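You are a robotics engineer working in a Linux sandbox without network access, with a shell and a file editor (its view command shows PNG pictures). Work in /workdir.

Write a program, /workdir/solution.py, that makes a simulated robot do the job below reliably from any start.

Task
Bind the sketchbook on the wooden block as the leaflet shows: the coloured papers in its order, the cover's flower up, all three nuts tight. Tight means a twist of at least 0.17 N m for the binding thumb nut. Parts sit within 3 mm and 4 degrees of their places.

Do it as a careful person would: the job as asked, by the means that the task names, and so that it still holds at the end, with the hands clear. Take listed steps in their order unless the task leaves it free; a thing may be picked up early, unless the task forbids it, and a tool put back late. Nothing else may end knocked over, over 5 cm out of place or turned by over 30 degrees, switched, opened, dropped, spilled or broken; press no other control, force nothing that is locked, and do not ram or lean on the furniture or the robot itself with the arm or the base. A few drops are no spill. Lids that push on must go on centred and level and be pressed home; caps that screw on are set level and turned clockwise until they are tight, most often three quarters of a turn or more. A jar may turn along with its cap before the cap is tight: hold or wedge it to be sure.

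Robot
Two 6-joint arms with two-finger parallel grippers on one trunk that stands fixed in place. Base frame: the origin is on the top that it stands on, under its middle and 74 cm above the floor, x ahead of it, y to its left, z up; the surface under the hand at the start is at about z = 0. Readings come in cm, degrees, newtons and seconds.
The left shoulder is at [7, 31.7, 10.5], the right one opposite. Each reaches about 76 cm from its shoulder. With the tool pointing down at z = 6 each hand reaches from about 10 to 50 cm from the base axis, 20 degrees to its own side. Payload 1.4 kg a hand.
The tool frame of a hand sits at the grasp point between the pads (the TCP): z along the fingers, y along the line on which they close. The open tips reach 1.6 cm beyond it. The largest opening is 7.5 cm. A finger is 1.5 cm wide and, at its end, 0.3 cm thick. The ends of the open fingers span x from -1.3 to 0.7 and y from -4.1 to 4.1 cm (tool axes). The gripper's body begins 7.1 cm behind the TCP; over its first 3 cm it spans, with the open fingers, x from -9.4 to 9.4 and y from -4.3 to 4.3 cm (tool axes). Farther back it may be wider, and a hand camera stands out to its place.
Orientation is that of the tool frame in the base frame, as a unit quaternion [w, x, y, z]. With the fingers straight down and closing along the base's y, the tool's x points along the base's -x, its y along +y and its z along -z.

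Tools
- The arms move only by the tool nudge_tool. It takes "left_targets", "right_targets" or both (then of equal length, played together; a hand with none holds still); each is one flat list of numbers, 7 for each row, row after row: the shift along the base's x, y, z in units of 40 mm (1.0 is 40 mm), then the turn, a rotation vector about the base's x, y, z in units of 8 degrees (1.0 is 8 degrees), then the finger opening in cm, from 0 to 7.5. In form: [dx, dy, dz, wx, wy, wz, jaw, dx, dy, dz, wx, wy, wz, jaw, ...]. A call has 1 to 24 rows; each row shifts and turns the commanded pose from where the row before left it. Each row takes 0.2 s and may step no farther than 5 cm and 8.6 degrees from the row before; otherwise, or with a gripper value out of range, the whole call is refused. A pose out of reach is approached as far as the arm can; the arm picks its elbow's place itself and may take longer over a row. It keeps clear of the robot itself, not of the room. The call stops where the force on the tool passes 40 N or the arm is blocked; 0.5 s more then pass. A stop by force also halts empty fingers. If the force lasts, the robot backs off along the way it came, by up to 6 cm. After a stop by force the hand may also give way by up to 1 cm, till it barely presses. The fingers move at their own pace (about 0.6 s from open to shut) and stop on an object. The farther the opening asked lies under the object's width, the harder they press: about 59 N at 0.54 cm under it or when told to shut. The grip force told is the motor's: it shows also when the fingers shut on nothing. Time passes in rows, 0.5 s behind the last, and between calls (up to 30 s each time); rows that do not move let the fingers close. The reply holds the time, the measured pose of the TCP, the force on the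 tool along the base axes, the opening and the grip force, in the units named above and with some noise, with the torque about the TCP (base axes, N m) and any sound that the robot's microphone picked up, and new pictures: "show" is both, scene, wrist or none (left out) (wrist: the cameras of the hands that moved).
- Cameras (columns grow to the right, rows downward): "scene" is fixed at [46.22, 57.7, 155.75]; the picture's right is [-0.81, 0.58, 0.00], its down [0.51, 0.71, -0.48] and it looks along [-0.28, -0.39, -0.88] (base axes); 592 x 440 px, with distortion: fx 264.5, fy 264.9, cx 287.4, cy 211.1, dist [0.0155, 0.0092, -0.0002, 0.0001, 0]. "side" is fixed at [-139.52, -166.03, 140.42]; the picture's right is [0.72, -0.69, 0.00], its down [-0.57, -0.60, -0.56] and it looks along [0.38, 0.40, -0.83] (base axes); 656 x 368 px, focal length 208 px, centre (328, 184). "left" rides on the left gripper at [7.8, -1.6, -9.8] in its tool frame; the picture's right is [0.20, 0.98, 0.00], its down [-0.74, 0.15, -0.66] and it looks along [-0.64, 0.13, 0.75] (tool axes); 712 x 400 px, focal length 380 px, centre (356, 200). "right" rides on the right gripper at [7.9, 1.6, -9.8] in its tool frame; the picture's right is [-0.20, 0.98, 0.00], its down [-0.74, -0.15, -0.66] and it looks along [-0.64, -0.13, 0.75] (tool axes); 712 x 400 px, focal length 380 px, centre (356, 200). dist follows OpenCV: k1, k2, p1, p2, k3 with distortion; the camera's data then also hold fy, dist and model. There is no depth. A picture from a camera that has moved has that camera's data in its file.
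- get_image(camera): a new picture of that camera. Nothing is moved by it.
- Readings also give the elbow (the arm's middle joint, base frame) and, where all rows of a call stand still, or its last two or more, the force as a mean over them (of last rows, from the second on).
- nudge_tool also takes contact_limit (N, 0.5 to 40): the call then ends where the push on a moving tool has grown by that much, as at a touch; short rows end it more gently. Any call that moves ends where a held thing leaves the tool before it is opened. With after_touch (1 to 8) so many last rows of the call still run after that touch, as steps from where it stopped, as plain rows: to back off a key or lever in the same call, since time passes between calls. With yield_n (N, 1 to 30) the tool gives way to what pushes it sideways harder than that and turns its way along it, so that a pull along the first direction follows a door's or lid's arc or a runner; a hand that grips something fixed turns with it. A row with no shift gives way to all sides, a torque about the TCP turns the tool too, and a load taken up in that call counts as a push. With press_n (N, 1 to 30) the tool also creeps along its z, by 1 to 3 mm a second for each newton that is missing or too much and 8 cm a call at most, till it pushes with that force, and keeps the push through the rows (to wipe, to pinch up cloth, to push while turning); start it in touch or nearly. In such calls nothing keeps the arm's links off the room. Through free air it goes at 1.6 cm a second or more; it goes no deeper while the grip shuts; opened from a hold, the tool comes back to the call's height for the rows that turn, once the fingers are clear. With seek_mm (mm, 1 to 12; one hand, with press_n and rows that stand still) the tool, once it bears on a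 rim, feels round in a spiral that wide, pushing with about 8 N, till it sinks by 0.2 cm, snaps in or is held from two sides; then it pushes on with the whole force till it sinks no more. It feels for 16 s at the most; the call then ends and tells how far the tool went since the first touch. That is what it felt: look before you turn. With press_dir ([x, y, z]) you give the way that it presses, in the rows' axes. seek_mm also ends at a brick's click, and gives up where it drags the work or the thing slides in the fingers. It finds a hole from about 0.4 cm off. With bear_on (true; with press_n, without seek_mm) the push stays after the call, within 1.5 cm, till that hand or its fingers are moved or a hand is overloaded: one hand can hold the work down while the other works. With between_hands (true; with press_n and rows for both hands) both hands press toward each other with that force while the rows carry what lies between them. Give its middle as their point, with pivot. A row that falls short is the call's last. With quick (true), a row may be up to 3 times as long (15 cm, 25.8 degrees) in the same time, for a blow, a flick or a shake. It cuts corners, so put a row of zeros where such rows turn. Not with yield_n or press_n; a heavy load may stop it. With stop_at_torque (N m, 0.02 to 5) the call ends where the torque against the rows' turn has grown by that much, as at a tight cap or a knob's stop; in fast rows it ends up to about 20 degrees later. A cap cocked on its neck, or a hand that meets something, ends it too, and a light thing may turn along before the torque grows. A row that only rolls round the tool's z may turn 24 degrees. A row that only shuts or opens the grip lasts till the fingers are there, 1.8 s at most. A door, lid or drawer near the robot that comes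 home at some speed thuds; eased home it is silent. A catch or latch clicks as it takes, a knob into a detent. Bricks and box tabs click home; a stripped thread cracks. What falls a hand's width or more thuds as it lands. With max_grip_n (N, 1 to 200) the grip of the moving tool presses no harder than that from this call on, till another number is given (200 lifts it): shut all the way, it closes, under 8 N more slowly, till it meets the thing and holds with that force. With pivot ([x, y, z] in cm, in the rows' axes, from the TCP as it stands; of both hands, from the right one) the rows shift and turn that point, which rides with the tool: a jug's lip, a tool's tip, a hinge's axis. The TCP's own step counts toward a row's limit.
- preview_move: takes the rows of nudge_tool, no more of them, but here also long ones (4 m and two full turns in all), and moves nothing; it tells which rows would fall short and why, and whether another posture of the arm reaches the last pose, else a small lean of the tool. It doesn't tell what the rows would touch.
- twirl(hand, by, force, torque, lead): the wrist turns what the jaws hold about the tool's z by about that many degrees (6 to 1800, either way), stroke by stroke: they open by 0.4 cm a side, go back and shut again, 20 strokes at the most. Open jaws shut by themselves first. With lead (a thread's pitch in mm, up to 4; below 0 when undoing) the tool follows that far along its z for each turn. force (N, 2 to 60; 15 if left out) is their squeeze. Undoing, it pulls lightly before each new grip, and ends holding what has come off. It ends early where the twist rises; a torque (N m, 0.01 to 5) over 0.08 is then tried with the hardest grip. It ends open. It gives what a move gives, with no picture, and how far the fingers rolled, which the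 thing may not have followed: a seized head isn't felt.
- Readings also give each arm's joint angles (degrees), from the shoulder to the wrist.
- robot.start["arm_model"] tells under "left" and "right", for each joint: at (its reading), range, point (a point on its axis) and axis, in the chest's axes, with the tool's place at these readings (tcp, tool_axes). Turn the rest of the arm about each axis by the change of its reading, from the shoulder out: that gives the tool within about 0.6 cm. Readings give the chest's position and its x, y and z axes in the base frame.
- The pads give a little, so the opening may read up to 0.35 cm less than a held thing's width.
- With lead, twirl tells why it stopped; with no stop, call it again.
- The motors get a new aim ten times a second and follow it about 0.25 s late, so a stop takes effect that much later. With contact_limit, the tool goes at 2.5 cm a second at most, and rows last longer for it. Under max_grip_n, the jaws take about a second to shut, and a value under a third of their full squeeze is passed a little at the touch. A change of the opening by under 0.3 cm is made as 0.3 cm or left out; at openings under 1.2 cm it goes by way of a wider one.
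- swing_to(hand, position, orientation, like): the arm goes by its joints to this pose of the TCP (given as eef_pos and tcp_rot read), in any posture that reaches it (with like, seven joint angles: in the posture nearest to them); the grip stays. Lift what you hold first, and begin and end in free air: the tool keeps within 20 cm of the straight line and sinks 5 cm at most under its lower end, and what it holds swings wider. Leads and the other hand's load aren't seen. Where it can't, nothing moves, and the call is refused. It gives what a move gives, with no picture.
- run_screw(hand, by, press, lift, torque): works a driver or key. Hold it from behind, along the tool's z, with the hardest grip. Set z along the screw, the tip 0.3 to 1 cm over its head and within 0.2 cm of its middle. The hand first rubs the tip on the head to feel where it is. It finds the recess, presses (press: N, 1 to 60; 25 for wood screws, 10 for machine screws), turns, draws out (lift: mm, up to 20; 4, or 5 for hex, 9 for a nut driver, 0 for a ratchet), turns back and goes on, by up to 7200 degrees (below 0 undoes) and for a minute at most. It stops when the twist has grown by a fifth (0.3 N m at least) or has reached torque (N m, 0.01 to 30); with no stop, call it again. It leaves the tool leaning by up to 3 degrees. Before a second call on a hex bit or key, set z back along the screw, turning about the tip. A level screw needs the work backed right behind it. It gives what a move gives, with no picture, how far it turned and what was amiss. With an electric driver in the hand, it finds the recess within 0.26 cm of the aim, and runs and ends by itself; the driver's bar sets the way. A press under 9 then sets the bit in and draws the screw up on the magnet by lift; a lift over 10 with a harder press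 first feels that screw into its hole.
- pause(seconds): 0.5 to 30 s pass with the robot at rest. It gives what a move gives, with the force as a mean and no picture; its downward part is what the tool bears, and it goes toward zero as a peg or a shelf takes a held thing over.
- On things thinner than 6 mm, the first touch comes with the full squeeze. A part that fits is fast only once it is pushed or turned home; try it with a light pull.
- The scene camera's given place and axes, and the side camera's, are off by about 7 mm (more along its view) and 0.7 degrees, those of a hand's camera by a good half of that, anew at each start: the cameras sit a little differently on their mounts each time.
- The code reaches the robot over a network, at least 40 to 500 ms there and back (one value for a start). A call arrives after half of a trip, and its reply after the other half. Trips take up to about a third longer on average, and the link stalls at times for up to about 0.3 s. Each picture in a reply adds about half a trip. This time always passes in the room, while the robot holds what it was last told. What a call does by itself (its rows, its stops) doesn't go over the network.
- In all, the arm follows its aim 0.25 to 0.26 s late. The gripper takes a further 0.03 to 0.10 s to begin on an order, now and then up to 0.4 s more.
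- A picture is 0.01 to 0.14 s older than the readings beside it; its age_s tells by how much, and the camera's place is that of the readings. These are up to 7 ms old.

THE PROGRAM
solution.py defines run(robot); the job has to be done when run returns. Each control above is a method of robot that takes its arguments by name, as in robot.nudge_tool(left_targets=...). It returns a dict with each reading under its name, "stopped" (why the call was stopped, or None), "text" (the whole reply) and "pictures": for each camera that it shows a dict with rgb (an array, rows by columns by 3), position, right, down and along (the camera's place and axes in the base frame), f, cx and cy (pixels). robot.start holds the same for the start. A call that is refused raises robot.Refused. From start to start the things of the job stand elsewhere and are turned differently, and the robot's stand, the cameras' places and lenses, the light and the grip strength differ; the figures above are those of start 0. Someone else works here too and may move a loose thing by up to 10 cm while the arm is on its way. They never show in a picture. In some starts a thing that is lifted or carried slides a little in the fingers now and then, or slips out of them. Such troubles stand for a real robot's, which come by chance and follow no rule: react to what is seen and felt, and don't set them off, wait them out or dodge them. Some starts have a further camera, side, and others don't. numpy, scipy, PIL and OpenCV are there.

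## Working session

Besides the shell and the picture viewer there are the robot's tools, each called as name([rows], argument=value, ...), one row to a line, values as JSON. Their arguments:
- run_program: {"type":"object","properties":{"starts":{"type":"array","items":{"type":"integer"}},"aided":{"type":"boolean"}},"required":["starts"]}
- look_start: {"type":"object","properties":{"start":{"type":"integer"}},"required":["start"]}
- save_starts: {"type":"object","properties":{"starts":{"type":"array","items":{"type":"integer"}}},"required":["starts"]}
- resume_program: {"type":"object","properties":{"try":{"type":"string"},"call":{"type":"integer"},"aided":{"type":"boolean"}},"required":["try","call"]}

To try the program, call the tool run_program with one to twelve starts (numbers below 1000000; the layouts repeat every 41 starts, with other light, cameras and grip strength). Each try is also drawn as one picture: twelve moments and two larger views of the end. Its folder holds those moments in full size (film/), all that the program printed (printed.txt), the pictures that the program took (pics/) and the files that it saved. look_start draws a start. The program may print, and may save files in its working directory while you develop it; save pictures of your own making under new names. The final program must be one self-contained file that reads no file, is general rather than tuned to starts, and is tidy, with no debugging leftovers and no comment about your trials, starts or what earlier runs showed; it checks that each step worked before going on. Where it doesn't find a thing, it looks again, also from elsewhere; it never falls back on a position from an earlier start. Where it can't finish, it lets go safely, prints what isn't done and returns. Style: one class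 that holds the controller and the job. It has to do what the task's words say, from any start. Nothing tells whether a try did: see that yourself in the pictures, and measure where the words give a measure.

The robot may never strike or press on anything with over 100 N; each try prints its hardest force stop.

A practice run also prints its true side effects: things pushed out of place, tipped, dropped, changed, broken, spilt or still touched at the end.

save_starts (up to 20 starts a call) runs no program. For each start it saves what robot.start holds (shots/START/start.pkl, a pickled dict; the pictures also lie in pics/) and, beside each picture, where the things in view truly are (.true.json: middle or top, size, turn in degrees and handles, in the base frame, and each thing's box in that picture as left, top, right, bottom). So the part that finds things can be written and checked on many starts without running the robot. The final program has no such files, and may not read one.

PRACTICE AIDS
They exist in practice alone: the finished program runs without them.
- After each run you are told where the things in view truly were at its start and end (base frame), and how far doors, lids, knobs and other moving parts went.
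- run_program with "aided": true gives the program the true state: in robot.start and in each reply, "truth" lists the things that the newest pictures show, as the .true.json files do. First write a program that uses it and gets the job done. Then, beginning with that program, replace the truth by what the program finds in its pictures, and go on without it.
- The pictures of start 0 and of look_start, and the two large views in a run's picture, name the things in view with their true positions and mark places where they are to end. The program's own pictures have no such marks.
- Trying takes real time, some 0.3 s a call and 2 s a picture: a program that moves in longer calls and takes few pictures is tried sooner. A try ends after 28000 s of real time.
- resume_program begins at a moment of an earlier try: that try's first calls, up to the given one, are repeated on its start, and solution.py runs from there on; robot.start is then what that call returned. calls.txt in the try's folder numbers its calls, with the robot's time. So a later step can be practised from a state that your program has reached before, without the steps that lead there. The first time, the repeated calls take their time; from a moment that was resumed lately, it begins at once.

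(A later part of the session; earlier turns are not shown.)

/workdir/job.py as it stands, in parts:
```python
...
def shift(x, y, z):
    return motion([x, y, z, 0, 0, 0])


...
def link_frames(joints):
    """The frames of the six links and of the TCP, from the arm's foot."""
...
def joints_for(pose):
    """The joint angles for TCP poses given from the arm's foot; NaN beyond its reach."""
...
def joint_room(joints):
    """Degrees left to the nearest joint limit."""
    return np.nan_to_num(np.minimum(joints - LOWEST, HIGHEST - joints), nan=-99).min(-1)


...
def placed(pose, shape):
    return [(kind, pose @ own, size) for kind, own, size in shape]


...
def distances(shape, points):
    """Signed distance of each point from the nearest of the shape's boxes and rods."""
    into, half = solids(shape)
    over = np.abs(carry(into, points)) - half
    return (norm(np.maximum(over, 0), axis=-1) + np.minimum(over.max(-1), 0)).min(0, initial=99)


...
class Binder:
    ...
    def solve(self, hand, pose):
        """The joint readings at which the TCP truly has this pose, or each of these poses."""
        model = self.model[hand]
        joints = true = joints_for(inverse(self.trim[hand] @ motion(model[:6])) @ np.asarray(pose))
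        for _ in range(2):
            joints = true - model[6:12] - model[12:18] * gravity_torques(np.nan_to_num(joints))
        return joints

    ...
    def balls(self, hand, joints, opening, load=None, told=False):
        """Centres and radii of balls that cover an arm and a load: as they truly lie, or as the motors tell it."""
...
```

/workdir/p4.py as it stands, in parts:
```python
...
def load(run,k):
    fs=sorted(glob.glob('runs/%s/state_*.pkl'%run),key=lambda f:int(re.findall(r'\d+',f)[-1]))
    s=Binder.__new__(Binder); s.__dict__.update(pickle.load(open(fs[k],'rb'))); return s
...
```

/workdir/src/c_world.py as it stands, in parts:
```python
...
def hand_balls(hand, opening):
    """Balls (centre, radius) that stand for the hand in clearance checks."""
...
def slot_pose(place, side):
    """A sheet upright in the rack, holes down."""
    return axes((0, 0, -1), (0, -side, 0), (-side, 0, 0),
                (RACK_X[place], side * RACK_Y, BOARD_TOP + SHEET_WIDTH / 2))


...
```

```bash
cd /workdir && grep -n "def draw_sheet" src/e_job.py && sed -n '/def draw_sheet/,/def meeting/p' src/e_job.py
```

```text
366:    def draw_sheet(self, name):
    def draw_sheet(self, name):
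        """The left hand takes a sheet: by its inner top corner in the rack, or where it can if it has fallen."""
        if name not in self.poses:
            self.find(name)
        opening = self.pinch_fallen(name) if name in self.tumbled else self.pinch_racked(name)
        if thickness(name) / 3 < self.jaws(LEFT, 0, max_grip_n=200) < 1:
            self.take(LEFT, name)
            way = self.way_up(self.pose_of(name))
            if self.through(LEFT, way, pace=1.2, contact_limit=9 + 3 * self.misses[name]):
                return
            self.line(LEFT, way[0], corrections=0, contact_limit=9)
            self.let_go(LEFT, opening)
        self.jaws(LEFT, opening)
        raise self.give_up(name)

    def give_up(self, name):
        self.back_off(LEFT, APPROACH)
        self.forget(name)
        self.misses[name] += 1
        return self.Failed("the left hand did not get the " + name)

    def resight(self, name, doubt, least):
        fit = self.sight([self.look(LEFT)], name, doubt)
        if fit.share < least:
            self.forget(name)
            raise self.Failed("the %s is not where it was" % name)
        self.poses[name] = fit.pose
        return fit.pose

    def pinch_racked(self, name):
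        """Brings the open fingers round the corner of a sheet in its slot; gives their opening."""
        self.jaws(LEFT, SHEET_OPENING)
        self.travel(LEFT, self.poses[name] @ SHEET_GRASP[LEFT] @ shift(0, 0, -APPROACH))
        pose = self.resight(name, spread((0.02, 0.05, 0.15), (0.3, 1.5, 0.1)), 0.6)
        self.line(LEFT, pose @ SHEET_GRASP[LEFT], pace=1)
        return SHEET_OPENING

    def pinch_fallen(self, name):
        """Brings the open fingers round the edge of a fallen sheet, scooping it up if need be; gives their opening."""
        choice = self.choose_pinch(name)
        if choice is None:
            self.drag_sheet(name)
            self.find(name)
            choice = self.choose_pinch(name)
        if choice is None:
            self.forget(name)
            raise self.Failed("there is no way to grasp the " + name)
        opening, grasp, entry, rise = choice
        self.jaws(LEFT, opening)
        self.travel(LEFT, self.poses[name] @ entry @ shift(0, 0, -APPROACH))
        for back in (3.3, 0):
            pose = self.resight(name, spread(0.15, 0.7), 0.65)
            if not self.line(LEFT, pose @ entry @ shift(0, 0, -back), pace=1, within=0.08, contact_limit=10):
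                raise self.give_up(name)
        if not np.allclose(entry, grasp):
            self.poses[name] = pose @ rise
            if not self.line(LEFT, pose @ rise @ grasp, pace=0.4, corrections=0, contact_limit=12):
                raise self.give_up(name)
        return opening

    def drag_sheet(self, name):
        """Slides a sheet that lies flat on the board until it overhangs the board's near edge."""
        x, y, z = self.poses[name][:3, 3]
        way = np.array([-19.6 - x, np.clip(y, 20, 28) - y, 0, 0, 0, 0])
        tools = [shift(x, y, z + thickness(name) / 2) @ pinch(0, lean, yaw) for lean in (0, 15) for yaw in range(0, 360, 20)]
        tool = self.roomiest([(5 * tool[2, 2], tool, tool) for tool in tools], 2, lambda tool: [motion(way) @ tool], [name])
        if tool is not None and BOARD_TOP < z < 2.2 and x < -6 and y > -15:
            self.jaws(LEFT, 2)
            self.travel(LEFT, shift(0, 0, 3) @ tool)
            self.line(LEFT, shift(0, 0, 0.4) @ tool, pace=0.6)
            self.play(LEFT, [np.zeros(6)] * 6, press_n=4, press_dir=[0, 0, -1])
            self.step(LEFT, way, pace=0.6, press_n=4, press_dir=[0, 0, -1])
            self.lift(LEFT, 4)
            self.poses[name] = motion(way) @ self.poses[name]
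        self.forget(name)

    def choose_pinch(self, name):
        """For a fallen sheet: a jaw opening, a grasp, the way into it and how the sheet rises meanwhile."""
        pose, thick = self.poses[name], thickness(name)
        for opening, pitches in ((2.2, (0,)), (1.4, (0,)), (SHEET_OPENING, (12, 21, 28, 35))):
            options, balls = [], hand_balls(LEFT, opening)
            for (cost, grasp, depth), pitch in product(EDGE_PINCHES, pitches):
                if pitch or depth > -0.5:
                    entry, rise = scoop(pose, grasp, depth, pitch, (opening - thick) / 2 - 0.25)
                    if (distances(self.shapes[name], carry(entry, balls[:, :3])) - balls[:, 3]).min() > 0:
                        options.append((cost + pitch / 20 + self.vary(name), pose @ entry, (opening, grasp, entry, rise)))
            choice = self.roomiest(options, opening, lambda choice: [pose @ choice[3] @ choice[1]], [name], shut=thick)
            if choice:
                return choice
        return None

    def way_up(self, sheet):
        """The left TCP's poses that lift a sheet above the rack, leaning it no more than the arm needs."""
        way, leans = [self.tool(LEFT)], np.arange(41)
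        for up in range(2, 17, 2):
            tools = shift(0, 0, up) @ about(np.r_[sheet[:2, 3], BOARD_TOP], leans[:, None] * [0, 0, 0, 0, -DEG, 0]) @ way[0]
            room = joint_room(self.solve(LEFT, tools))
            best = np.argmin(leans + 3 * np.maximum(13 - room, 0) + 99 * (leans > 3 * up - 4))
            if room[best] > 1:
                way.append(tools[best])
                leans = leans[best:]
        return way

    def meeting(self, name, giver, hold, grasp, places=MEETINGS):
```

```bash
cd /workdir && cat > p6.py <<'E'
from p4 import *
for r in (107,112,106,108,109,110,111,113):
    s=load('025_start%d'%r,4); out=[]
    for n in SLOTS:
        P=slot_pose(*SLOTS[n])@SHEET_GRASP[LEFT]
        q=s.solve(LEFT,[P,P@shift(0,0,-5),shift(0,0,5)@P,shift(0,0,12)@P]); out.append(str(joint_room(q).round().astype(int)))
    print(r,s.model[LEFT][6:12].round(1),' '.join(out))
s=load('025_start111',-1); F=np.array(PARKED[RIGHT],float)
def why(s,h,q,op,F):
    c,r=s.balls(h,q[None],op,None,True); c=c[0]; n=len(FOOT_BALLS+UPPER_BALLS)
    d=np.c_[cdist(c,c[:n])-r[:n],distances(placed(shift(*FOOT[h]),ARM_BASE),c)]-r[:,None]; d[:len(ARM_BALLS)]=99
    o=[]
    for j in np.argsort(d.min(0))[:3]: i=d[:,j].argmin(); o.append((d[i,j].round(2),hand_balls(h,op)[i-len(ARM_BALLS)].round(1),j))
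    return o
for q in ([40,-35,140,73,-4,52],[39,-38,140,73,4,-33]):
    T=link_frames(np.array(q,float))[6]
    for b in (0,1,3.3,5.5): print(q,b,why(s,LEFT,joints_for(T@shift(0,0,b)),4,F))
E
python3 p6.py | sed 's/np\.[a-z]*64//g; s/array//g'
```

```text
107 [ 0.  -0.   0.5 -4.1 -1.2 -1.7] [26 13 15 -2] [23 11 12 -6] [ 19   7   7 -14] [ 14   1   1 -99] [33 22 22  5] [29 18 18 -1] [ 24  13  12 -15] [ 17   6   3 -99]
112 [-0.   0.3  0.4 -2.6  1.4 -1.1] [21  8 10 -7] [ 20   7   8 -10] [ 16   4   5 -16] [ 12  -2  -1 -99] [38 27 27  8] [34 23 22  1] [ 28  18  15 -99] [ 20   9   4 -99]
106 [-0.   0.   0.3  0.2  2.2  2. ] [32 18 21  5] [31 18 19  3] [29 16 17  0] [26 13 14 -5] [42 30 31 14] [40 28 28 11] [36 25 25  7] [32 21 20 -1]
108 [ 0.  -0.2  0.6 -2.4  0.2 -1.9] [28 15 17  0] [26 13 14 -4] [ 22   9  10 -11] [ 16   4   4 -99] [36 24 24  7] [32 20 20  1] [27 16 15 -9] [ 20   9   7 -99]
109 [0.  0.6 0.4 2.4 0.2 2. ] [33 19 21  5] [31 18 19  2] [27 15 16 -3] [ 23  11  11 -15] [42 30 30 13] [38 27 27  9] [34 23 22  1] [ 28  17  16 -99]
110 [-0.  -0.3  0.6 -3.4  0.1  2.3] [22  8 10 -5] [21  8 10 -7] [20  7  8 -9] [ 17   4   5 -14] [42 31 31 14] [39 28 27  9] [34 24 23  3] [ 29  19  17 -99]
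111 [ 0.  -0.   0.7 -2.7 -1.4 -1.9] [28 15 17  0] [26 13 14 -4] [ 22  10  10 -10] [ 16   4   4 -99] [35 24 24  7] [32 20 20  1] [27 16 15 -8] [ 20   9   7 -99]
113 [-0.   0.5  0.5  1.   1.4 -1. ] [31 18 20  3] [29 16 18  0] [26 13 14 -6] [ 21   8   8 -99] [39 28 28 11] [36 24 24  6] [31 20 19 -3] [ 25  14  12 -99]
[40, -35, 140, 73, -4, 52] 0 [((1.03), ([-0.4, -3.2, -5. ,  1.2]), (5)), ((1.55), ([-0.2, -3.2, -6.2,  1.2]), (4)), ((1.75), ([ 0.4, -2.2,  0.7,  0.2]), (14))]
[40, -35, 140, 73, -4, 52] 1 [((0.84), ([-0.4, -3.2, -5. ,  1.2]), (5)), ((1.45), ([-0.2, -3.2, -6.2,  1.2]), (4)), ((1.72), ([ 0.4, -2.3,  0. ,  0.3]), (14))]
[40, -35, 140, 73, -4, 52] 3.3 [((0.57), ([-0.2, -3.2, -6.2,  1.2]), (5)), ((1.54), ([-0.2, -3.2, -6.2,  1.2]), (3)), ((1.57), ([-0.6, -2.8, -8.7,  1.7]), (4))]
[40, -35, 140, 73, -4, 52] 5.5 [((0.67), ([-0.6, -2.8, -8.7,  1.7]), (5)), ((1.44), ([-0.4, -3.2, -5. ,  1.2]), (14)), ((1.64), ([-0.2, -3.2, -6.2,  1.2]), (2))]
[39, -38, 140, 73, 4, -33] 0 [((1.01), ([-0.3,  2.9, -3.8,  0.9]), (5)), ((1.38), ([-0.2,  3.2, -6.2,  1.2]), (4)), ((2.09), ([-0.3,  2.9, -3.8,  0.9]), (3))]
[39, -38, 140, 73, 4, -33] 1 [((0.84), ([-0.2,  3.2, -6.2,  1.2]), (5)), ((1.29), ([-0.2,  3.2, -6.2,  1.2]), (4)), ((1.96), ([-0.4,  3.2, -5. ,  1.2]), (3))]
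[39, -38, 140, 73, 4, -33] 3.3 [((0.56), ([-0.2,  3.2, -6.2,  1.2]), (5)), ((1.14), ([  7.9,  -1.6, -10.6,   2. ]), (4)), ((1.4), ([-0.1,  2.7, -2.7,  0.7]), (14))]
[39, -38, 140, 73, 4, -33] 5.5 [((0.59), ([-0.6,  2.8, -8.7,  1.7]), (5)), ((0.76), ([-0.4,  3.2, -5. ,  1.2]), (14)), ((0.82), ([  7.9,  -1.6, -10.6,   2. ]), (4))]
```

```bash
cd /workdir; wc -l src/*.py; cat src/c_world.py
```

```text
  136 src/a_geometry.py
  303 src/b_vision.py
  268 src/c_world.py
  366 src/d_control.py
  762 src/e_job.py
 1835 total
# The hands, in their tool frames.

FINGER_EDGES = np.array([[[0.60, 0.25, 1.50], [0.58, 0.64, -0.60]], [[0.60, 0.69, -1.12], [0.60, 1.78, -3.72]],
                         [[-0.65, -0.04, 1.39], [-4.65, 0.19, -3.02]], [[0.46, 0.01, 1.57], [0.51, 0.20, 1.61]]])
FINGER_SECTIONS = np.array([[1.6, -0.65, 0.62, 0.25], [-0.8, -2.6, 0.62, 0.68], [-4.8, -6.4, 0.7, 2.3],
                            [-6.5, -9.0, 1.1, 2.5]])  # z, x from, x to, thickness
FINGERTIP = 1.6
WIDEST = 7.5


def finger_edges(opening):
    return [stroke(*((edge + [0, opening / 2, 0]) * [1, side, 1])) for side in (-1, 1) for edge in FINGER_EDGES]


def hand_hulls(opening):
    """Convex pieces that together cover the hand in its own camera."""
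    hulls = [np.array([(x, y, z) for x in (-3, 1.1) for y in (-4.6, 4.6) for z in (-6.3, -8)])]
    for side in (-1, 1):
        for pair in zip(FINGER_SECTIONS, FINGER_SECTIONS[1:]):
            hulls.append(np.array([(x, side * (opening / 2 + y), z)
                                   for z, back, front, thick in pair for x in (back, front) for y in (0, thick)]))
    return hulls


def hand_balls(hand, opening):
    """Balls (centre, radius) that stand for the hand in clearance checks."""
    balls = [(*MOUNT[hand][:3, 3] * t + [0, 0, -10.6 + 9.79 * t], radius)
             for t, radius in ((0.3, 1), (0.5, 1), (0.7, 1), (1, 2))]
    balls += [(x, y, -8.7, 1.7) for x in (-7.8, -5.4, -3, -0.6) for y in (-2.8, 0, 2.8)]
    balls += [(-4.41, 0, -12, 3.2), (-4.41, 0, -16, 4)]
    for z in (1.45, 0.7, 0, -0.8, -1.7, -2.7, -3.8, -5, -6.2):
        back, front, thick = (np.interp(-z, -FINGER_SECTIONS[:, 0], FINGER_SECTIONS[:, k]) for k in (1, 2, 3))
        for x in np.linspace(back + thick / 2, front - thick / 2, int((front - back) / 1.5) + 2):
            balls += [(x, side * (opening + thick) / 2, z, thick / 2) for side in (-1, 1)]
    return np.array(balls)


def shape_balls(shape):
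    balls = []
    for kind, pose, size in shape:
        if kind in ("box", "rod"):
            grid = np.meshgrid(*[np.linspace(-half, half, int(half) + 1) if half >= 1 else [0] for half in size])
            balls += [(*point, max(size.min(), 0.3)) for point in carry(pose, np.stack(grid, -1).reshape(-1, 3))]
    return np.array(balls)


# Balls (link, centre, radius) that stand for an arm, its fixed base, and the camera mast in the base frame.
FOOT_BALLS = [(0, (-0.3, 0, z), 5.25) for z in (-8.5, -6, -3.5, -1, 1.5)] + [(1, (0, 0, z), 3.9) for z in (0, 3.3)]
UPPER_BALLS = [(1, (0, 0, z), 3.6) for z in np.linspace(6.6, 26.4, 7)]
ARM_BALLS = (FOOT_BALLS + UPPER_BALLS + [(2, (-4, 0, 2), 7)] + [(2, (-6, 0, z), 4) for z in (8, 12, 16, 20)]
             + [(3, (0, 0, z), 3.8) for z in (0, 4)] + [(3, (-7.3, 0, 7.4), 4.2)])
ARM_BASE = [box((0, 0, -7.4), (7.2, 19.4, 6.2))]
MAST = [box((0, 0, 50), (5, 5, 100)), box((0, 0, 3), (13, 13, 6))]


# The binding kit. Holes and posts lie along y. A part's origin is its middle; the bar's is on top of its plate.

BOARD_TOP, BLOCK_TOP = 0.9, 5.9
PITCH = 5.2
POSTS = (0, PITCH, -PITCH)
HOLE_RADIUS = 0.35
GROOVE_X = 2.7
BAR_THICK, POST_TOP = 0.4, 4.7
SHEET_WIDTH, SHEET_LENGTH, SHEET_HOLES = 11.8, 14.8, 4.8
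STRIP_THICK = 0.5
NUTS = ("nut 1", "nut 2", "nut 3")
NUT_RADIUS, NUT_HEIGHT = 1.2, 1.2
RACK_Y, RACK_X = 25.5, (-7.2, -3.2, 0.8, 4.8)
STRIP_REST = shift(-15.5, -27, 2.15)
SLOTS = {"blue paper": (0, -1), "back cover": (1, -1), "brown paper": (2, -1), "yellow paper": (3, -1),
         "front cover": (0, 1), "green paper": (1, 1), "white paper": (2, 1), "pink paper": (3, 1)}
ORDER = ("back cover", "white paper", "yellow paper", "pink paper", "blue paper", "green paper", "brown paper",
         "front cover")


def thickness(sheet):
    return 0.3 if "cover" in sheet else 0.5


STACK_TOP = BLOCK_TOP + sum(map(thickness, ORDER))


def slot_pose(place, side):
    """A sheet upright in the rack, holes down."""
    return axes((0, 0, -1), (0, -side, 0), (-side, 0, 0),
                (RACK_X[place], side * RACK_Y, BOARD_TOP + SHEET_WIDTH / 2))


def sheet_shape(thick):
    return [box((0, 0, 0), (SHEET_WIDTH, SHEET_LENGTH, thick))]


def holes(x, thick):
    return [ring((x, y, thick / 2), HOLE_RADIUS) for y in POSTS]


def sheet_points(step):
    x, y = np.meshgrid(np.arange(-5, 5.1, step), np.arange(-6, 6.1, step))
    return np.c_[x.ravel(), y.ravel(), 0 * x.ravel()]


def right_way_round(view, name, pose):
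    """A seen sheet's pose, turned so that its holes are on the +x side and the cover's flower is on the +z face."""
    def colours(pose, spots):
        face = np.sign(carry(inverse(pose), view.camera[:3, 3])[2]) * thickness(name) / 2
        return lookup(view.image, project(view, carry(pose, np.array(spots) + [0, 0, face])))

    def holed(pose):
        patches = colours(pose, [sheet_points(1) / 10 + [SHEET_HOLES, y, 0] for y in POSTS])
        plain = np.median(patches, 1, keepdims=True)
        return np.median(np.percentile(norm(patches - plain, axis=2) / (norm(plain, axis=2) + 30), 85, axis=1))

    pose = max((pose, pose @ turn(z=180)), key=holed)
    if name != "front cover":
        return pose
    label = np.median(colours(pose, [sheet_points(1) / 2])[..., 1])
    margin = np.median(colours(pose, [[(x, y, 0) for x in range(-5, 5) for y in (-6.5, 6.5)]])[..., 1])
    facing = carry(inverse(pose), view.camera[:3, 3])[2] > 0
    return pose if facing == (label > 2 * margin + 5) else pose @ turn(x=180)


def board_shape():
    shape = [box((-6, 0, BOARD_TOP / 2), (30, 80, BOARD_TOP))]
    for side in (-1, 1):
        shape += [box((-4.85, side * 6.8, 1.4), (0.6, 2.8, 1)), box((0, side * 9.5, 1.4), (3.2, 0.9, 1)),
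                  box((-15.5, -27 + side * 2.75, 1.4), (5, 1, 1))]
        faces = sorted(RACK_X[place] + a * (thickness(name) / 2 + 0.1)
                       for name, (place, rack) in SLOTS.items() if rack == side for a in (-1, 1))
        ends = np.reshape([faces[0] - 1.25, *faces, faces[-1] + 1.25], (-1, 2))
        shape += [box(((a + b) / 2, side * RACK_Y + y, 2.4), (b - a, 1.5, 3)) for a, b in ends for y in (-2.7, 2.7)]
    return shape


GROOVE_CORNERS = [np.array([GROOVE_X + a * 0.88, b * 7.08, BLOCK_TOP]) for a, b in ((1, 1), (1, -1), (-1, -1), (-1, 1))]
BLOCK = [box((0, 0, 3.4), (9, 18, 5))] + [stroke(GROOVE_CORNERS[k - 1], GROOVE_CORNERS[k]) for k in range(4)]
TIPS = [ring((0, y, POST_TOP), 0.22) for y in POSTS]
BAR = [box((0, 0, -0.16), (1.58, 13.92, 0.32))] + [rod((0, y, 2.275), 0.3, 4.55) for y in POSTS] + TIPS
STRIP = [box((0, 0, 0), (2.2, SHEET_LENGTH, STRIP_THICK))] + holes(0, STRIP_THICK)
NUT = [rod((0, 0, 0.14), NUT_RADIUS, 0.72), ring((0, 0, NUT_HEIGHT / 2), 0.32)]
NUT_FROM_AFAR = [rod((0, 0, 0.16), 1.15, 0.88), ring((0, 0, NUT_HEIGHT / 2), 0.3)]
SEAT = shift(GROOVE_X, 0, BLOCK_TOP - 0.02)
FINISHED = [box((GROOVE_X - SHEET_HOLES, 0, 8), (SHEET_WIDTH + 2, SHEET_LENGTH + 2, 4.5))] + placed(SEAT, BAR)

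# Where loose parts may lie.

def floor_spots(step):
    """A grid of places on the board and on the table round it."""
    x, y = (part.ravel() for part in np.meshgrid(np.arange(-32, 13, step), np.arange(-45, 48, step)))
    return np.c_[x, y, BOARD_TOP * ((np.abs(x + 6) < 15) & (np.abs(y) < 40))]


def fallen_sheets(place, random, count=300000):
    """Poses in which a sheet may lie or lean round the place of its fall; many have only tipped over in the rack."""
    poses, tipped = any_turns(count, random), count // 6
    poses[:, :2, 3] = random.normal(place[:2], 7, (count, 2))
    poses[:tipped] = (motion(random.normal(np.r_[place, 0, 0, 0], spread((6, 3, 0), 6), (tipped, 6)))
                      @ motion(random.uniform(0, np.pi, (tipped, 1)) * [0, 0, 0, 0, 1, 0]))
    poses[:, 2, 3] = np.abs(poses[:, 2, :2]) @ [SHEET_WIDTH / 2, SHEET_LENGTH / 2] + random.uniform(0, 4.5, count)
    poses[::8, 2, 3] += random.uniform(0, 9, len(poses[::8]))
    return poses


def resting_ways(name):
    """Pairs of the poses in which a part can rest and the places at which it can do so."""
    if name == "bar":
        return [([turn(z=yaw) @ shift(0, 0, BAR_THICK) for yaw in range(0, 180, 6)], floor_spots(0.7)),
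                ([turn(z=yaw) @ shift(-2, 0, 0.8) @ turn(y=96) for yaw in range(0, 360, 6)], floor_spots(0.7))]
    if name == "strip":
        return [([np.eye(4)], STRIP_REST[None, :3, 3]),
                ([turn(z=yaw) @ shift(0, 0, STRIP_THICK / 2) for yaw in range(0, 180, 6)], floor_spots(0.7))]
    cover = np.array([(x, y, STACK_TOP) for x in np.arange(-8, 2, 0.25) for y in np.arange(-7.5, 7.5, 0.25)])
    ways = [([shift(0, 0, NUT_HEIGHT / 2)], np.vstack([floor_spots(0.25), cover]))]
    for yaw, out, half in ((0, 15, 40), (90, 40, 15), (180, 15, 40), (270, 40, 15)):
        x, y = (part.ravel() for part in np.meshgrid(out + np.arange(0.5, 1.3, 0.25), np.arange(-half, half, 0.25)))
        ways.append(([turn(z=yaw) @ shift(0, 0, height) @ turn(y=tilt) for height, tilt in ((0.85, 27), (1.1, 53))],
                     carry(shift(-6, 0, 0) @ turn(z=yaw), np.c_[x, y, 0 * x])))
    return ways


# The table, the cloth beside the board, the walls to the left and behind, and the leaflet's stand.
KEEP_OUT = [box((0, 0, -10), (300, 300, 20)), box((6, -62, 4), (44, 40, 8)), box((0, 56.5, 40), (200, 20, 100)),
            box((36, 0, 40), (20, 200, 100))] + placed(shift(10.5, 0, 0) @ turn(y=19), [box((5, 0, 14), (10, 46, 30))])


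# Postures and grasps.

SURVEY = {LEFT: ([20, 0, 82, 85, -40, -90], [45, 0, 82, 85, -40, -90], [70, 0, 82, 85, -40, -90],
                 [100, 20, 70, 85, -50, -85], [90, -20, 110, 80, -35, -65], [80, -5, 80, 85, -20, -65],
                 [-5, 0, 82, 85, -40, -90], [-30, 10, 70, 80, -20, -95], [-30, -20, 102, 80, 0, -30],
                 [-20, -20, 102, 85, 40, 90], [15, 10, 72, 85, 40, 90], [30, -20, 102, 75, 0, 30]),
          RIGHT: ([60, 25, 50, 85, 40, 90], [45, 15, 67, 85, 40, 90], [60, 20, 62, 70, 0, 0],
                  [70, 20, 62, 85, -40, -90], [76, 38, 74, 2, -50, 105])}
PARKED = {LEFT: [60, -15, 92, 75, 0, 0], RIGHT: [25, -25, 120, 15, 0, 90]}
APPROACH = 5.5
SHEET_OPENING = 2.6
WATCH = shift(1, 0, 38) @ turn(z=232) @ turn(x=172) @ turn(y=-15)


def edge_pinch(x, y, angle, flip=0):
    """A grasp of a sheet with the fingers along its faces."""
    return shift(x, y, 0) @ turn(z=angle) @ axes((0, 1, 0), (0, 0, 1), (1, 0, 0)) @ turn(z=flip)


def edge_pinches():
    """(cost, grasp, how deep its TCP lies in the sheet) all round a sheet."""
    pinches, balls = [], hand_balls(LEFT, SHEET_OPENING)
    for side, (out, across) in zip((0, 90, 180, 270), 2 * [(SHEET_WIDTH, SHEET_LENGTH), (SHEET_LENGTH, SHEET_WIDTH)]):
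        for along, slant, depth, flip in product(np.linspace(0.4 - across / 2, across / 2 - 0.4, 9), range(-45, 46, 15),
                                                 (1.3, 0.5, -0.2, -0.65), (0, 180)):
            grasp = turn(z=side) @ edge_pinch(-out / 2, along, slant, flip) @ shift(0, 0, depth)
            if (abs(along + (depth + 1) * np.sin(slant * DEG)) < across / 2 - 0.8
                    and (distances(sheet_shape(0.5), carry(grasp, balls[:, :3])) - balls[:, 3]).min() > 0.6):
                pinches.append((abs(slant) / 90 + (1.3 - depth) / 2, grasp, depth))
    return pinches


def scoop(pose, grasp, depth, pitch, leeway):
    """For a hand that points down more steeply than a sheet lies: the grasp that puts its lower finger under the
    edge, and the sheet's pose once that edge is raised until the sheet lies along the fingers."""
    up = np.sign((pose @ grasp)[2, 1]) * np.sign(pitch)
    entry = grasp @ shift(0, 0, -depth) @ turn(x=up * pitch) @ shift(0, up * leeway, depth)
    far = np.sign(grasp[:3, 2].round(2)) * [SHEET_WIDTH / 2, SHEET_LENGTH / 2, 0]
    return entry, about(far, np.r_[0, 0, 0, up * pitch * DEG * grasp[:3, 0]])


def off_sheet(grasp):
    """The open hand's pose after it has left the sheet over the nearest edge."""
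    x, y = grasp[:2, 3]
    return (shift(0, 5 * np.sign(y), 0) if abs(y) > SHEET_LENGTH / 2 - 2.5 else shift(5 * np.sign(x), 0, 0)) @ grasp


SHEET_GRASP = {LEFT: edge_pinch(-4.3, 5.8, -35), RIGHT: edge_pinch(-5.2, -5.5, 22)}
EDGE_PINCHES = edge_pinches()
HANDOVER = shift(5, -22, 27) @ turn(z=12) @ turn(y=10) @ turn(x=-5)
MEETINGS = any_turns(12000, np.random.default_rng(0))
MEETINGS[:, :3, 3] = np.random.default_rng(1).uniform((-10, -42, 24), (8, -18, 42), (len(MEETINGS), 3))


def pinch(height, lean, yaw=0, along=0):
    """A grasp from above with the fingertips at this height in the part, leaning about their closing line."""
    return shift(0, along, height) @ turn(z=yaw) @ DOWN @ turn(y=-lean) @ shift(0, 0, -FINGERTIP)


NUT_GRASP = pinch(-0.3, 14)
NUT_START, STROKE_START, STROKE_END = 40, 80, -60
NUT_OPENING = 3.4
SPARE_PLACES = [(x, y) for x in (-17, -14) for y in range(-9, 25, 3)]

# Per loose part: jaw opening, width and force of the grip, half its width and the depth of its underside, the turns
# that leave it the same, how far it may lean when put down, and (cost, grasp) for fitting it and for only moving it.
LOOSE = {
    "bar": SimpleNamespace(
        opening=2.6, width=0.6, force=200, half=0.8, under=BAR_THICK, turns=(0, 180), leans=(0, -6, 6, -12, 12),
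        fitting=[(abs(yaw) / 40 + abs(lean - 5) / 20, pinch(1.8, lean, yaw))
                 for yaw in range(-60, 61, 20) for lean in range(-15, 36, 10)],
        moving=[(abs(lean) / 40 + back, pinch(0.9, lean) @ shift(0, 0, -back))
                for lean in range(-60, 61, 5) for back in (0, 0.15, 0.3)]),
    "strip": SimpleNamespace(
        opening=3.8, width=2.2, force=200, half=1.1, under=STRIP_THICK / 2, turns=(0, 180), leans=(0,), moving=[],
        fitting=[(abs(lean - 10) / 20 + 9 * (height + 0.15), pinch(height, lean, -90 * side, -1.3 * side))
                 for side in (-1, 1) for lean in (-10, 0, 10, 20) for height in (-0.15, -0.05)]),
    "nut": SimpleNamespace(
        opening=4.0, width=2.4, force=25, half=NUT_RADIUS, under=NUT_HEIGHT / 2, turns=range(-180, 180, 10),
        leans=(0, -10, 10, -20, 20, -30, 30),
        fitting=[(abs(lean - 14) / 8, pinch(-0.3, lean)) for lean in (0, 7, 14, 21)],
        moving=[(abs(lean) / 20 + 3 * back + abs(side) / 5, turn(x=side) @ pinch(-0.3, lean) @ shift(0, 0, -back))
                for lean in range(-60, 61, 10) for back in (0, 0.25, 0.5) for side in range(-20, 21, 10)])}
LOOSE.update({name: LOOSE["nut"] for name in NUTS})
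```

```bash
cd /workdir; cat src/d_control.py
```

```text
class Binder:
    """Drives both arms by sight and does the job."""

    class Failed(Exception):
        """A step could not be done."""

    class Short(Failed):
        """An arm could not follow its rows."""

    def __init__(self, robot):
        self.robot = robot
        self.state = robot.start
        self.opening = {hand: WIDEST for hand in FOOT}
        # Per arm: its foot in the work frame, joint offsets, joint give per N m, and its camera's mount.
        self.prior = {hand: np.r_[np.add(FOOT[hand], (-38, -36, 0)), np.zeros(9), 0, 0.03, 0.03, 0.7, 0.6, 0.6,
                                  np.zeros(6)] for hand in FOOT}
        self.doubt = {hand: np.r_[5, 5, 0.7, np.array([1.2, 1.2, 3]) * DEG, 0.01, 1.5, 1.5, 4, 3, 3,
                                  0.01, 0.15, 0.15, 0.6, 0.6, 0.8, 0.25, 0.25, 0.5, [0.3 * DEG] * 3] for hand in FOOT}
        self.model = {hand: self.prior[hand].copy() for hand in FOOT}
        self.covariance = {hand: np.diag(self.doubt[hand] ** 2) for hand in FOOT}
        self.trim = {hand: np.eye(4) for hand in FOOT}
        self.sightings = {hand: [] for hand in FOOT}
        self.mounts = {hand: [] for hand in FOOT}
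        self.shapes = {"board": board_shape(), "block": BLOCK, "bar": BAR, "strip": STRIP}
        self.shapes.update({name: NUT for name in NUTS})
        self.poses = {"board": np.eye(4), "block": np.eye(4), "strip": STRIP_REST}
        for name, slot in SLOTS.items():
            self.shapes[name] = sheet_shape(thickness(name))
            self.poses[name] = slot_pose(*slot)
        self.held = {}
        self.held_width = {}
        self.last_seen = {}
        self.misses = Counter()
        self.tumbled = set()
        self.threaded = []
        self.random = np.random.default_rng(0)

    # Where the arms are.

    def reading(self, hand):
        """The TCP's pose as the motors tell it, from the arm's foot."""
        w, x, y, z = self.state[hand + "_tcp_rot"]
        return motion(np.r_[np.subtract(self.state[hand + "_eef_pos"], FOOT[hand]),
                            Rotation.from_quat([x, y, z, w]).as_rotvec()])

    @staticmethod
    def picture_pose(picture):
        return axes(picture["right"], picture["down"], picture["along"], picture["position"])

    def joints(self, hand):
        return joints_for(self.reading(hand))

    @staticmethod
    def true_links(model, joints):
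        return motion(model[:6]) @ link_frames(joints + model[6:12] + model[12:18] * gravity_torques(joints))

    def true_camera(self, hand, model, joints):
        return self.true_links(model, joints)[..., 6, :, :] @ MOUNT[hand] @ motion(model[18:])

    def tool(self, hand):
        """The TCP's true pose in the work frame."""
        return self.trim[hand] @ self.true_links(self.model[hand], self.joints(hand))[6]

    def solve(self, hand, pose):
        """The joint readings at which the TCP truly has this pose, or each of these poses."""
        model = self.model[hand]
        joints = true = joints_for(inverse(self.trim[hand] @ motion(model[:6])) @ np.asarray(pose))
        for _ in range(2):
            joints = true - model[6:12] - model[12:18] * gravity_torques(np.nan_to_num(joints))
        return joints

    def calibrate(self, hand):
        """Refits the arm's model to all its sightings of the board and of its own fingers."""
        joints, cameras, weights = (np.array(part) for part in zip(*self.sightings[hand]))

        def misses(model):
            errors = (weights @ gap(self.true_camera(hand, model, joints), cameras)[..., None])[..., 0]
            errors /= (1 + (errors ** 2).sum(1, keepdims=True) / 20) ** 0.25
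            return np.concatenate([errors.ravel(), (model - self.prior[hand]) / self.doubt[hand]]
                                  + [weight @ (model[18:] - mount) for mount, weight in self.mounts[hand]])

        result = least_squares(misses, self.model[hand], x_scale=self.doubt[hand], max_nfev=8)
        self.model[hand] = result.x
        self.covariance[hand] = inverse(result.jac.T @ result.jac)

    # What is where.

    def pose_of(self, name):
        for hand, (held, in_hand) in self.held.items():
            if held == name:
                return self.tool(hand) @ in_hand
        return self.poses[name]

    def scene(self, without=()):
        names = list(self.poses) + [name for name, _ in self.held.values()]
        return [part for name in dict.fromkeys(names) if name not in without
                for part in placed(self.pose_of(name), self.shapes[name])]

    def balls(self, hand, joints, opening, load=None, told=False):
        """Centres and radii of balls that cover an arm and a load: as they truly lie, or as the motors tell it."""
        links = self.true_links(self.model[hand], joints)
        links = shift(*FOOT[hand]) @ link_frames(joints) if told else self.trim[hand] @ links
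        on_hand = hand_balls(hand, opening)
        if load:
            on_hand = np.vstack([on_hand, shape_balls(placed(load[1], self.shapes[load[0]]))])
        centres = [carry(links[:, link], [place]) for link, place, _ in ARM_BALLS]
        return (np.concatenate(centres + [carry(links[:, 6], on_hand[:, :3])], 1),
                np.r_[[radius for _, _, radius in ARM_BALLS], on_hand[:, 3]])

    def clearance(self, hand, joints, opening=None, load=None, without=(), extra=(), facing=None):
        """For rows of joint angles, the least distance of the arm from the things and from the robot itself."""
        opening = self.opening[hand] if opening is None else opening
        facing = self.joints(OTHER[hand]) if facing is None else np.array(facing, float)
        things = self.scene(tuple(without) + ((load[0],) if load else ())) + KEEP_OUT + list(extra)
        return np.minimum(self.room_among(things, hand, joints, opening, load, facing, told=False),
                          self.room_among([], hand, joints, opening, None, facing, told=True) - 0.45)

    def room_among(self, things, hand, joints, opening, load, facing, told):
        centres, radii = self.balls(hand, joints, opening, load, told)
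        theirs, their_radii = self.balls(OTHER[hand], facing[None], self.opening[OTHER[hand]], None, told)
        feet = {side: shift(*FOOT[side]) if told else motion(self.model[side][:6]) for side in FOOT}
        things = things + placed(feet[hand] @ shift(*-np.array(FOOT[hand])), MAST)
        things += placed(feet[LEFT], ARM_BASE) + placed(feet[RIGHT], ARM_BASE)
        points = centres.reshape(-1, 3)
        free = np.minimum(distances(things, points), (cdist(points, theirs[0]) - their_radii).min(1))
        free = (free.reshape(len(joints), -1) - radii)[:, len(FOOT_BALLS):]
        inner, outer = slice(len(FOOT_BALLS + UPPER_BALLS)), slice(len(ARM_BALLS), None)
        own = norm(centres[:, outer, None] - centres[:, None, inner], axis=-1) - radii[outer, None] - radii[inner]
        return np.minimum(free.min(1), own.min((1, 2)))

    # Looking.

    def snap(self, hand):
        """A view from a hand's camera, placed by the arm's model."""
        picture = self.robot.get_image(camera=hand)["pictures"][hand]
        read = shift(*-np.array(FOOT[hand])) @ self.picture_pose(picture) @ inverse(MOUNT[hand])
        view = SimpleNamespace(
            hand=hand, joints=joints_for(read), rgb=picture["rgb"], focal=picture["f"], distances=None,
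            centre=np.array([picture["cx"], picture["cy"]]) - 0.5, opening=self.state[hand + "_width"],
            image=cv2.GaussianBlur(picture["rgb"].astype(np.float32), (0, 0), 0.6))
        view.camera = self.trim[hand] @ self.true_camera(hand, self.model[hand], view.joints)
        self.mask_hands(view)
        return view

    def mask_hands(self, view):
        hand, other = view.hand, OTHER[view.hand]
        covered = np.zeros(view.rgb.shape[:2], np.uint8)
        into = inverse(MOUNT[hand] @ motion(self.model[hand][18:]))
        for hull in hand_hulls(view.opening):
            cv2.fillConvexPoly(covered, cv2.convexHull(np.int32(pixels(view, carry(into, hull)))), 1)
        centres, radii = self.balls(other, self.joints(other)[None], self.opening[other])
        for centre, radius in zip(carry(inverse(view.camera), centres[0]), radii):
            if centre[2] > max(radius, 0.5 * norm(centre)):
                size = (radius + 0.5) * view.focal * norm(centre) / centre[2] ** 2
                cv2.circle(covered, tuple(int(k) for k in pixels(view, centre)), int(size), 1, -1)
        covered[[0, -1]] = covered[:, [0, -1]] = 1
        view.free = 1 - cv2.dilate(covered, np.ones((7, 7), np.uint8))
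        view.distances = None

    def sight_fingers(self, view):
        """Finds the camera's mount from the outline of the open fingers."""
        mount = MOUNT[view.hand]
        own = SimpleNamespace(**{**vars(view), "camera": mount, "distances": None,
                                 "free": np.pad(np.ones_like(view.free)[5:-5, 5:-5], 5)})
        fit = fit_pose([own], finger_edges(view.opening), np.eye(4), np.r_[0.4, 0.3, 0.45, [0.3 * DEG] * 3],
                       pivot=mount[:3, 3], step=0.15, tries=3000)
        if fit.share > 0.88:
            to_camera = np.kron(np.eye(2), mount[:3, :3].T)
            weight = self.weight(to_camera @ fit.information @ to_camera.T, spread(0.03, 0.05))
            self.mounts[view.hand].append((gap(np.eye(4), inverse(mount) @ inverse(fit.pose) @ mount), weight))
            self.model[view.hand][18:] = np.median([seen for seen, _ in self.mounts[view.hand]], 0)
            self.mask_hands(view)

    @staticmethod
    def weight(information, floor):
        """Whitening matrix of a fit's pose, with allowance for model errors."""
        covariance = 9 * inverse(information + np.diag(spread(20, 50) ** -2)) + np.diag(floor ** 2)
        return inverse(np.linalg.cholesky(covariance))

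    def locate(self, view):
        """Finds the view's camera from the edges of the board and its things, and learns from it."""
        hand, model = view.hand, self.model[view.hand]
        camera = self.true_camera(hand, model, view.joints)
        nudged = [self.true_camera(hand, model + step, view.joints) for step in np.diag(self.doubt[hand] * 1e-3)]
        slopes = gap(camera, np.array(nudged)).T / (self.doubt[hand] * 1e-3)
        doubt = 1.5 * slopes @ self.covariance[hand] @ slopes.T + np.diag(spread(0.12, 0.25) ** 2)
        carried = [name for name, _ in self.held.values()]
        fixed = self.scene(carried)
        in_front = [part for name in carried for part in placed(self.pose_of(name), self.shapes[name])]
        view.camera = camera
        vague = np.sqrt(np.trace(doubt[:3, :3]) + 900 * np.trace(doubt[3:, 3:]))
        for widen, tries in ((1, 0), (3, 4000))[int(vague > 0.5):] if vague < 1.5 else ((1, 40000),):
            fit = fit_pose([view], fixed, np.eye(4), widen * doubt, in_front, camera[:3, 3], 0.5, tries,
                           (12, 8, 5, 3, 2) if tries else (6, 4, 3, 2))
            view.located = fit.share > (0.6 if vague < 1.5 else 0.72) and fit.matched > 60
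            if view.located:
                break
        if vague < 1 and tries and fit.share < 0.75 and self.follow_board(view, fixed, in_front, fit.share):
            return self.locate(view)
        if view.located:
            view.camera = inverse(fit.pose) @ camera
            kept = [seen for seen in self.sightings[hand] if np.abs(seen[0] - view.joints).max() > 3]
            weight = self.weight(fit.information, spread(0.07, 0.15))
            self.sightings[hand] = kept + [(view.joints, view.camera, weight)]
            self.calibrate(hand)
        self.trim[hand] = view.camera @ inverse(self.true_camera(hand, self.model[hand], view.joints))
        return fit

    def follow_board(self, view, fixed, in_front, share):
        """Where the board has plainly been pushed along the table, moves the arms' feet in its frame."""
        fit = fit_pose([view], fixed, np.eye(4), spread((3, 3, 0.15), (0.2, 0.2, 4)), in_front, (-6, 0, 0), 0.5, 20000,
                       (12, 8, 5, 3, 2))
        if fit.share < max(0.75, share + 0.15) or fit.matched < 200 or norm(gap(np.eye(4), fit.pose) / spread(0.5, 1)) < 1:
            return False
        for hand in FOOT:
            for model in (self.model[hand], self.prior[hand]):
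                model[:6] = gap(np.eye(4), inverse(fit.pose) @ motion(model[:6]))
            self.sightings[hand] = [(joints, inverse(fit.pose) @ camera, weight)
                                    for joints, camera, weight in self.sightings[hand]]
        return True

    def look(self, hand):
        view = self.snap(hand)
        if len(self.mounts[hand]) < 4 and view.opening > WIDEST - 0.2:
            self.sight_fingers(view)
        self.locate(view)
        return view

    def sight(self, views, name, doubt, shape=None, expected=None, tries=0, **options):
        """Fits one thing's pose near where it is expected."""
        fit = partial(fit_pose, views, shape or self.shapes[name], self.pose_of(name) if expected is None else expected,
                      doubt, self.scene([name]), **{"step": 0.25, **options})
        near = fit()
        if not tries:
            return near
        searched = fit(tries=tries)
        return searched if searched.share > near.share + 0.02 else near

    # Moving.

    def play(self, hand, steps, **options):
        """Sends rows of shifts and turns; tells whether all of them ran."""
        for first in range(0, len(steps), 24):
            rows = [np.r_[step[:3] / 4, step[3:] / DEG / 8, self.opening[hand]] for step in steps[first:first + 24]]
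            self.state = self.robot.nudge_tool(**{hand + "_targets": np.concatenate(rows).tolist()}, **options)
            if hand in self.held and self.state[hand + "_width"] < self.held_width[hand] / 2:
                raise self.lose(hand)
            if self.state["stopped"]:
                if not {"contact_limit", "stop_at_torque"} & set(options):
                    raise self.Failed("the %s arm was stopped: %s" % (hand, self.state["stopped"]))
                return False
            if "out of reach" in self.state["text"]:
                raise self.Short("the %s arm fell short" % hand)
        return True

    def step(self, hand, change, pace=1.5, **options):
        """Moves by a shift and a rotation vector, at pace cm a row."""
        count = int(max(norm(change[:3]) / pace, norm(change[3:]) / DEG / min(4 * pace, 7))) + 1
        return self.play(hand, [change / count] * count, **options)

    def way_to(self, hand, pose):
        joints = self.solve(hand, pose)
        if np.isnan(joints).any():
            raise self.Failed("a pose is out of reach")
        return gap(self.reading(hand), link_frames(joints)[6])

    def line(self, hand, pose, pace=1.5, within=0.12, corrections=3, **options):
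        """Goes straight to a pose, then makes up for the sag until it is within so many cm."""
        if not self.step(hand, self.way_to(hand, pose), pace, **options):
            return False
        for _ in range(corrections):
            rest = self.way_to(hand, pose)
            if norm(rest[:3]) < within and norm(rest[3:]) < 3.5 * within * DEG:
                break
            if not self.step(hand, rest, pace, **options):
                return False
        return True

    def route(self, hand, goal, wanted):
        """Corners of a clear path in joint space."""
        start, load, margin = self.joints(hand), self.held.get(hand), wanted
        ends = self.clearance(hand, np.array([start, goal]), load=load) - 0.25

        def clear(a, b):
            count = int(np.abs(b - a).max() / 2.5) + 2
            along = self.random.permutation(np.linspace(a, b, count))
            for joints in np.array_split(along, count // 6 + 1):
                away = np.abs(joints[:, None] - [start, goal]).max(-1)
                if (self.clearance(hand, joints, load=load) < np.minimum(margin, (ends + away / 12).min(1))).any():
                    return False
            return True

        if clear(start, goal):
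            return [start, goal]
        reached = {0: [start], 1: [goal]}
        for attempt in range(600):
            margin = wanted * np.clip(1.5 - attempt / 240, 0.25, 1)
            middle = start + (goal - start) * self.random.uniform(0, 1) + [0, -10, -5, 0, 0, 0]
            via = np.clip(middle + self.random.normal(0, 8 + attempt % 200 / 8, 6), LOWEST + 9, HIGHEST - 9)
            if not supple(via) or self.clearance(hand, via[None], load=load)[0] < margin:
                continue
            sides = [side for side in reached if clear(reached[side][0], via)]
            if len(sides) == 2:
                return [start, via, goal]
            for side in sides:
                for other in reached[1 - side][1:][-3:]:
                    if clear(via, other):
                        return [start, other, via, goal] if side else [start, via, other, goal]
                reached[side].append(via)
        raise self.Failed("no clear way for the %s arm" % hand)

    def swing(self, hand, goal, pace=3.5):
        """Goes round everything to these joint angles; takes a wider way where the arm falls short."""
        self.trim[hand] = np.eye(4)
        for margin in (2.0, 3.5, 5.0):
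            corners, steps = self.route(hand, np.array(goal, float), margin), []
            for a, b in zip(corners, corners[1:]):
                fine = link_frames(np.linspace(a, b, 21))[:, 6]
                moves = gap(fine[:-1], fine[1:])
                count = int(20 * max(norm(moves[:, :3], axis=1).max() / pace,
                                     norm(moves[:, 3:], axis=1).max() / DEG / (2 * pace))) + 1
                tools = link_frames(np.linspace(a, b, count + 1))[:, 6]
                steps += list(gap(tools[:-1], tools[1:]))
            with suppress(self.Short):
                return self.play(hand, steps)
        raise self.Failed("the %s arm did not get to its place" % hand)

    def park(self, hand):
        if np.abs(self.joints(hand) - PARKED[hand]).max() > 4:
            self.swing(hand, PARKED[hand])

    def through(self, hand, poses, pace=1.5, **options):
        """Goes through these poses in one go, starting from the first, where the hand is taken to be."""
        joints = self.solve(hand, poses)
        if np.isnan(joints).any():
            raise self.Failed("a pose is out of reach")
        readings, steps = link_frames(joints)[:, 6], []
        for change in gap(readings[:-1], readings[1:]):
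            count = int(max(norm(change[:3]) / pace, norm(change[3:]) / DEG / 8.3)) + 1
            steps += [change / count] * count
        return self.play(hand, steps, **options)

    def back_off(self, hand, by, pace=1.5):
        self.step(hand, np.r_[-by * self.tool(hand)[:3, 2], 0, 0, 0], pace)

    def lift(self, hand, by, pace=0.8, **options):
        return self.step(hand, np.array([0, 0, by, 0, 0, 0.0]), pace, **options)

    def travel(self, hand, pose, pace=3.5, within=0.3):
        """Goes round everything to this pose."""
        self.trim[hand] = np.eye(4)
        goal = self.solve(hand, pose)
        if joint_room(goal) < 0:
            raise self.Failed("a pose is out of reach")
        self.swing(hand, goal, pace)
        rest = self.way_to(hand, pose)
        if norm(rest[:3]) > within or norm(rest[3:]) > 3.5 * within * DEG:
            self.line(hand, pose, within=within)

    def jaws(self, hand, opening, **options):
        """Sets the opening and gives the one that was reached."""
        self.opening[hand] = opening
        with suppress(self.Short):
            self.play(hand, [np.zeros(6)] * 2, **options)
        return self.state[hand + "_width"]
```

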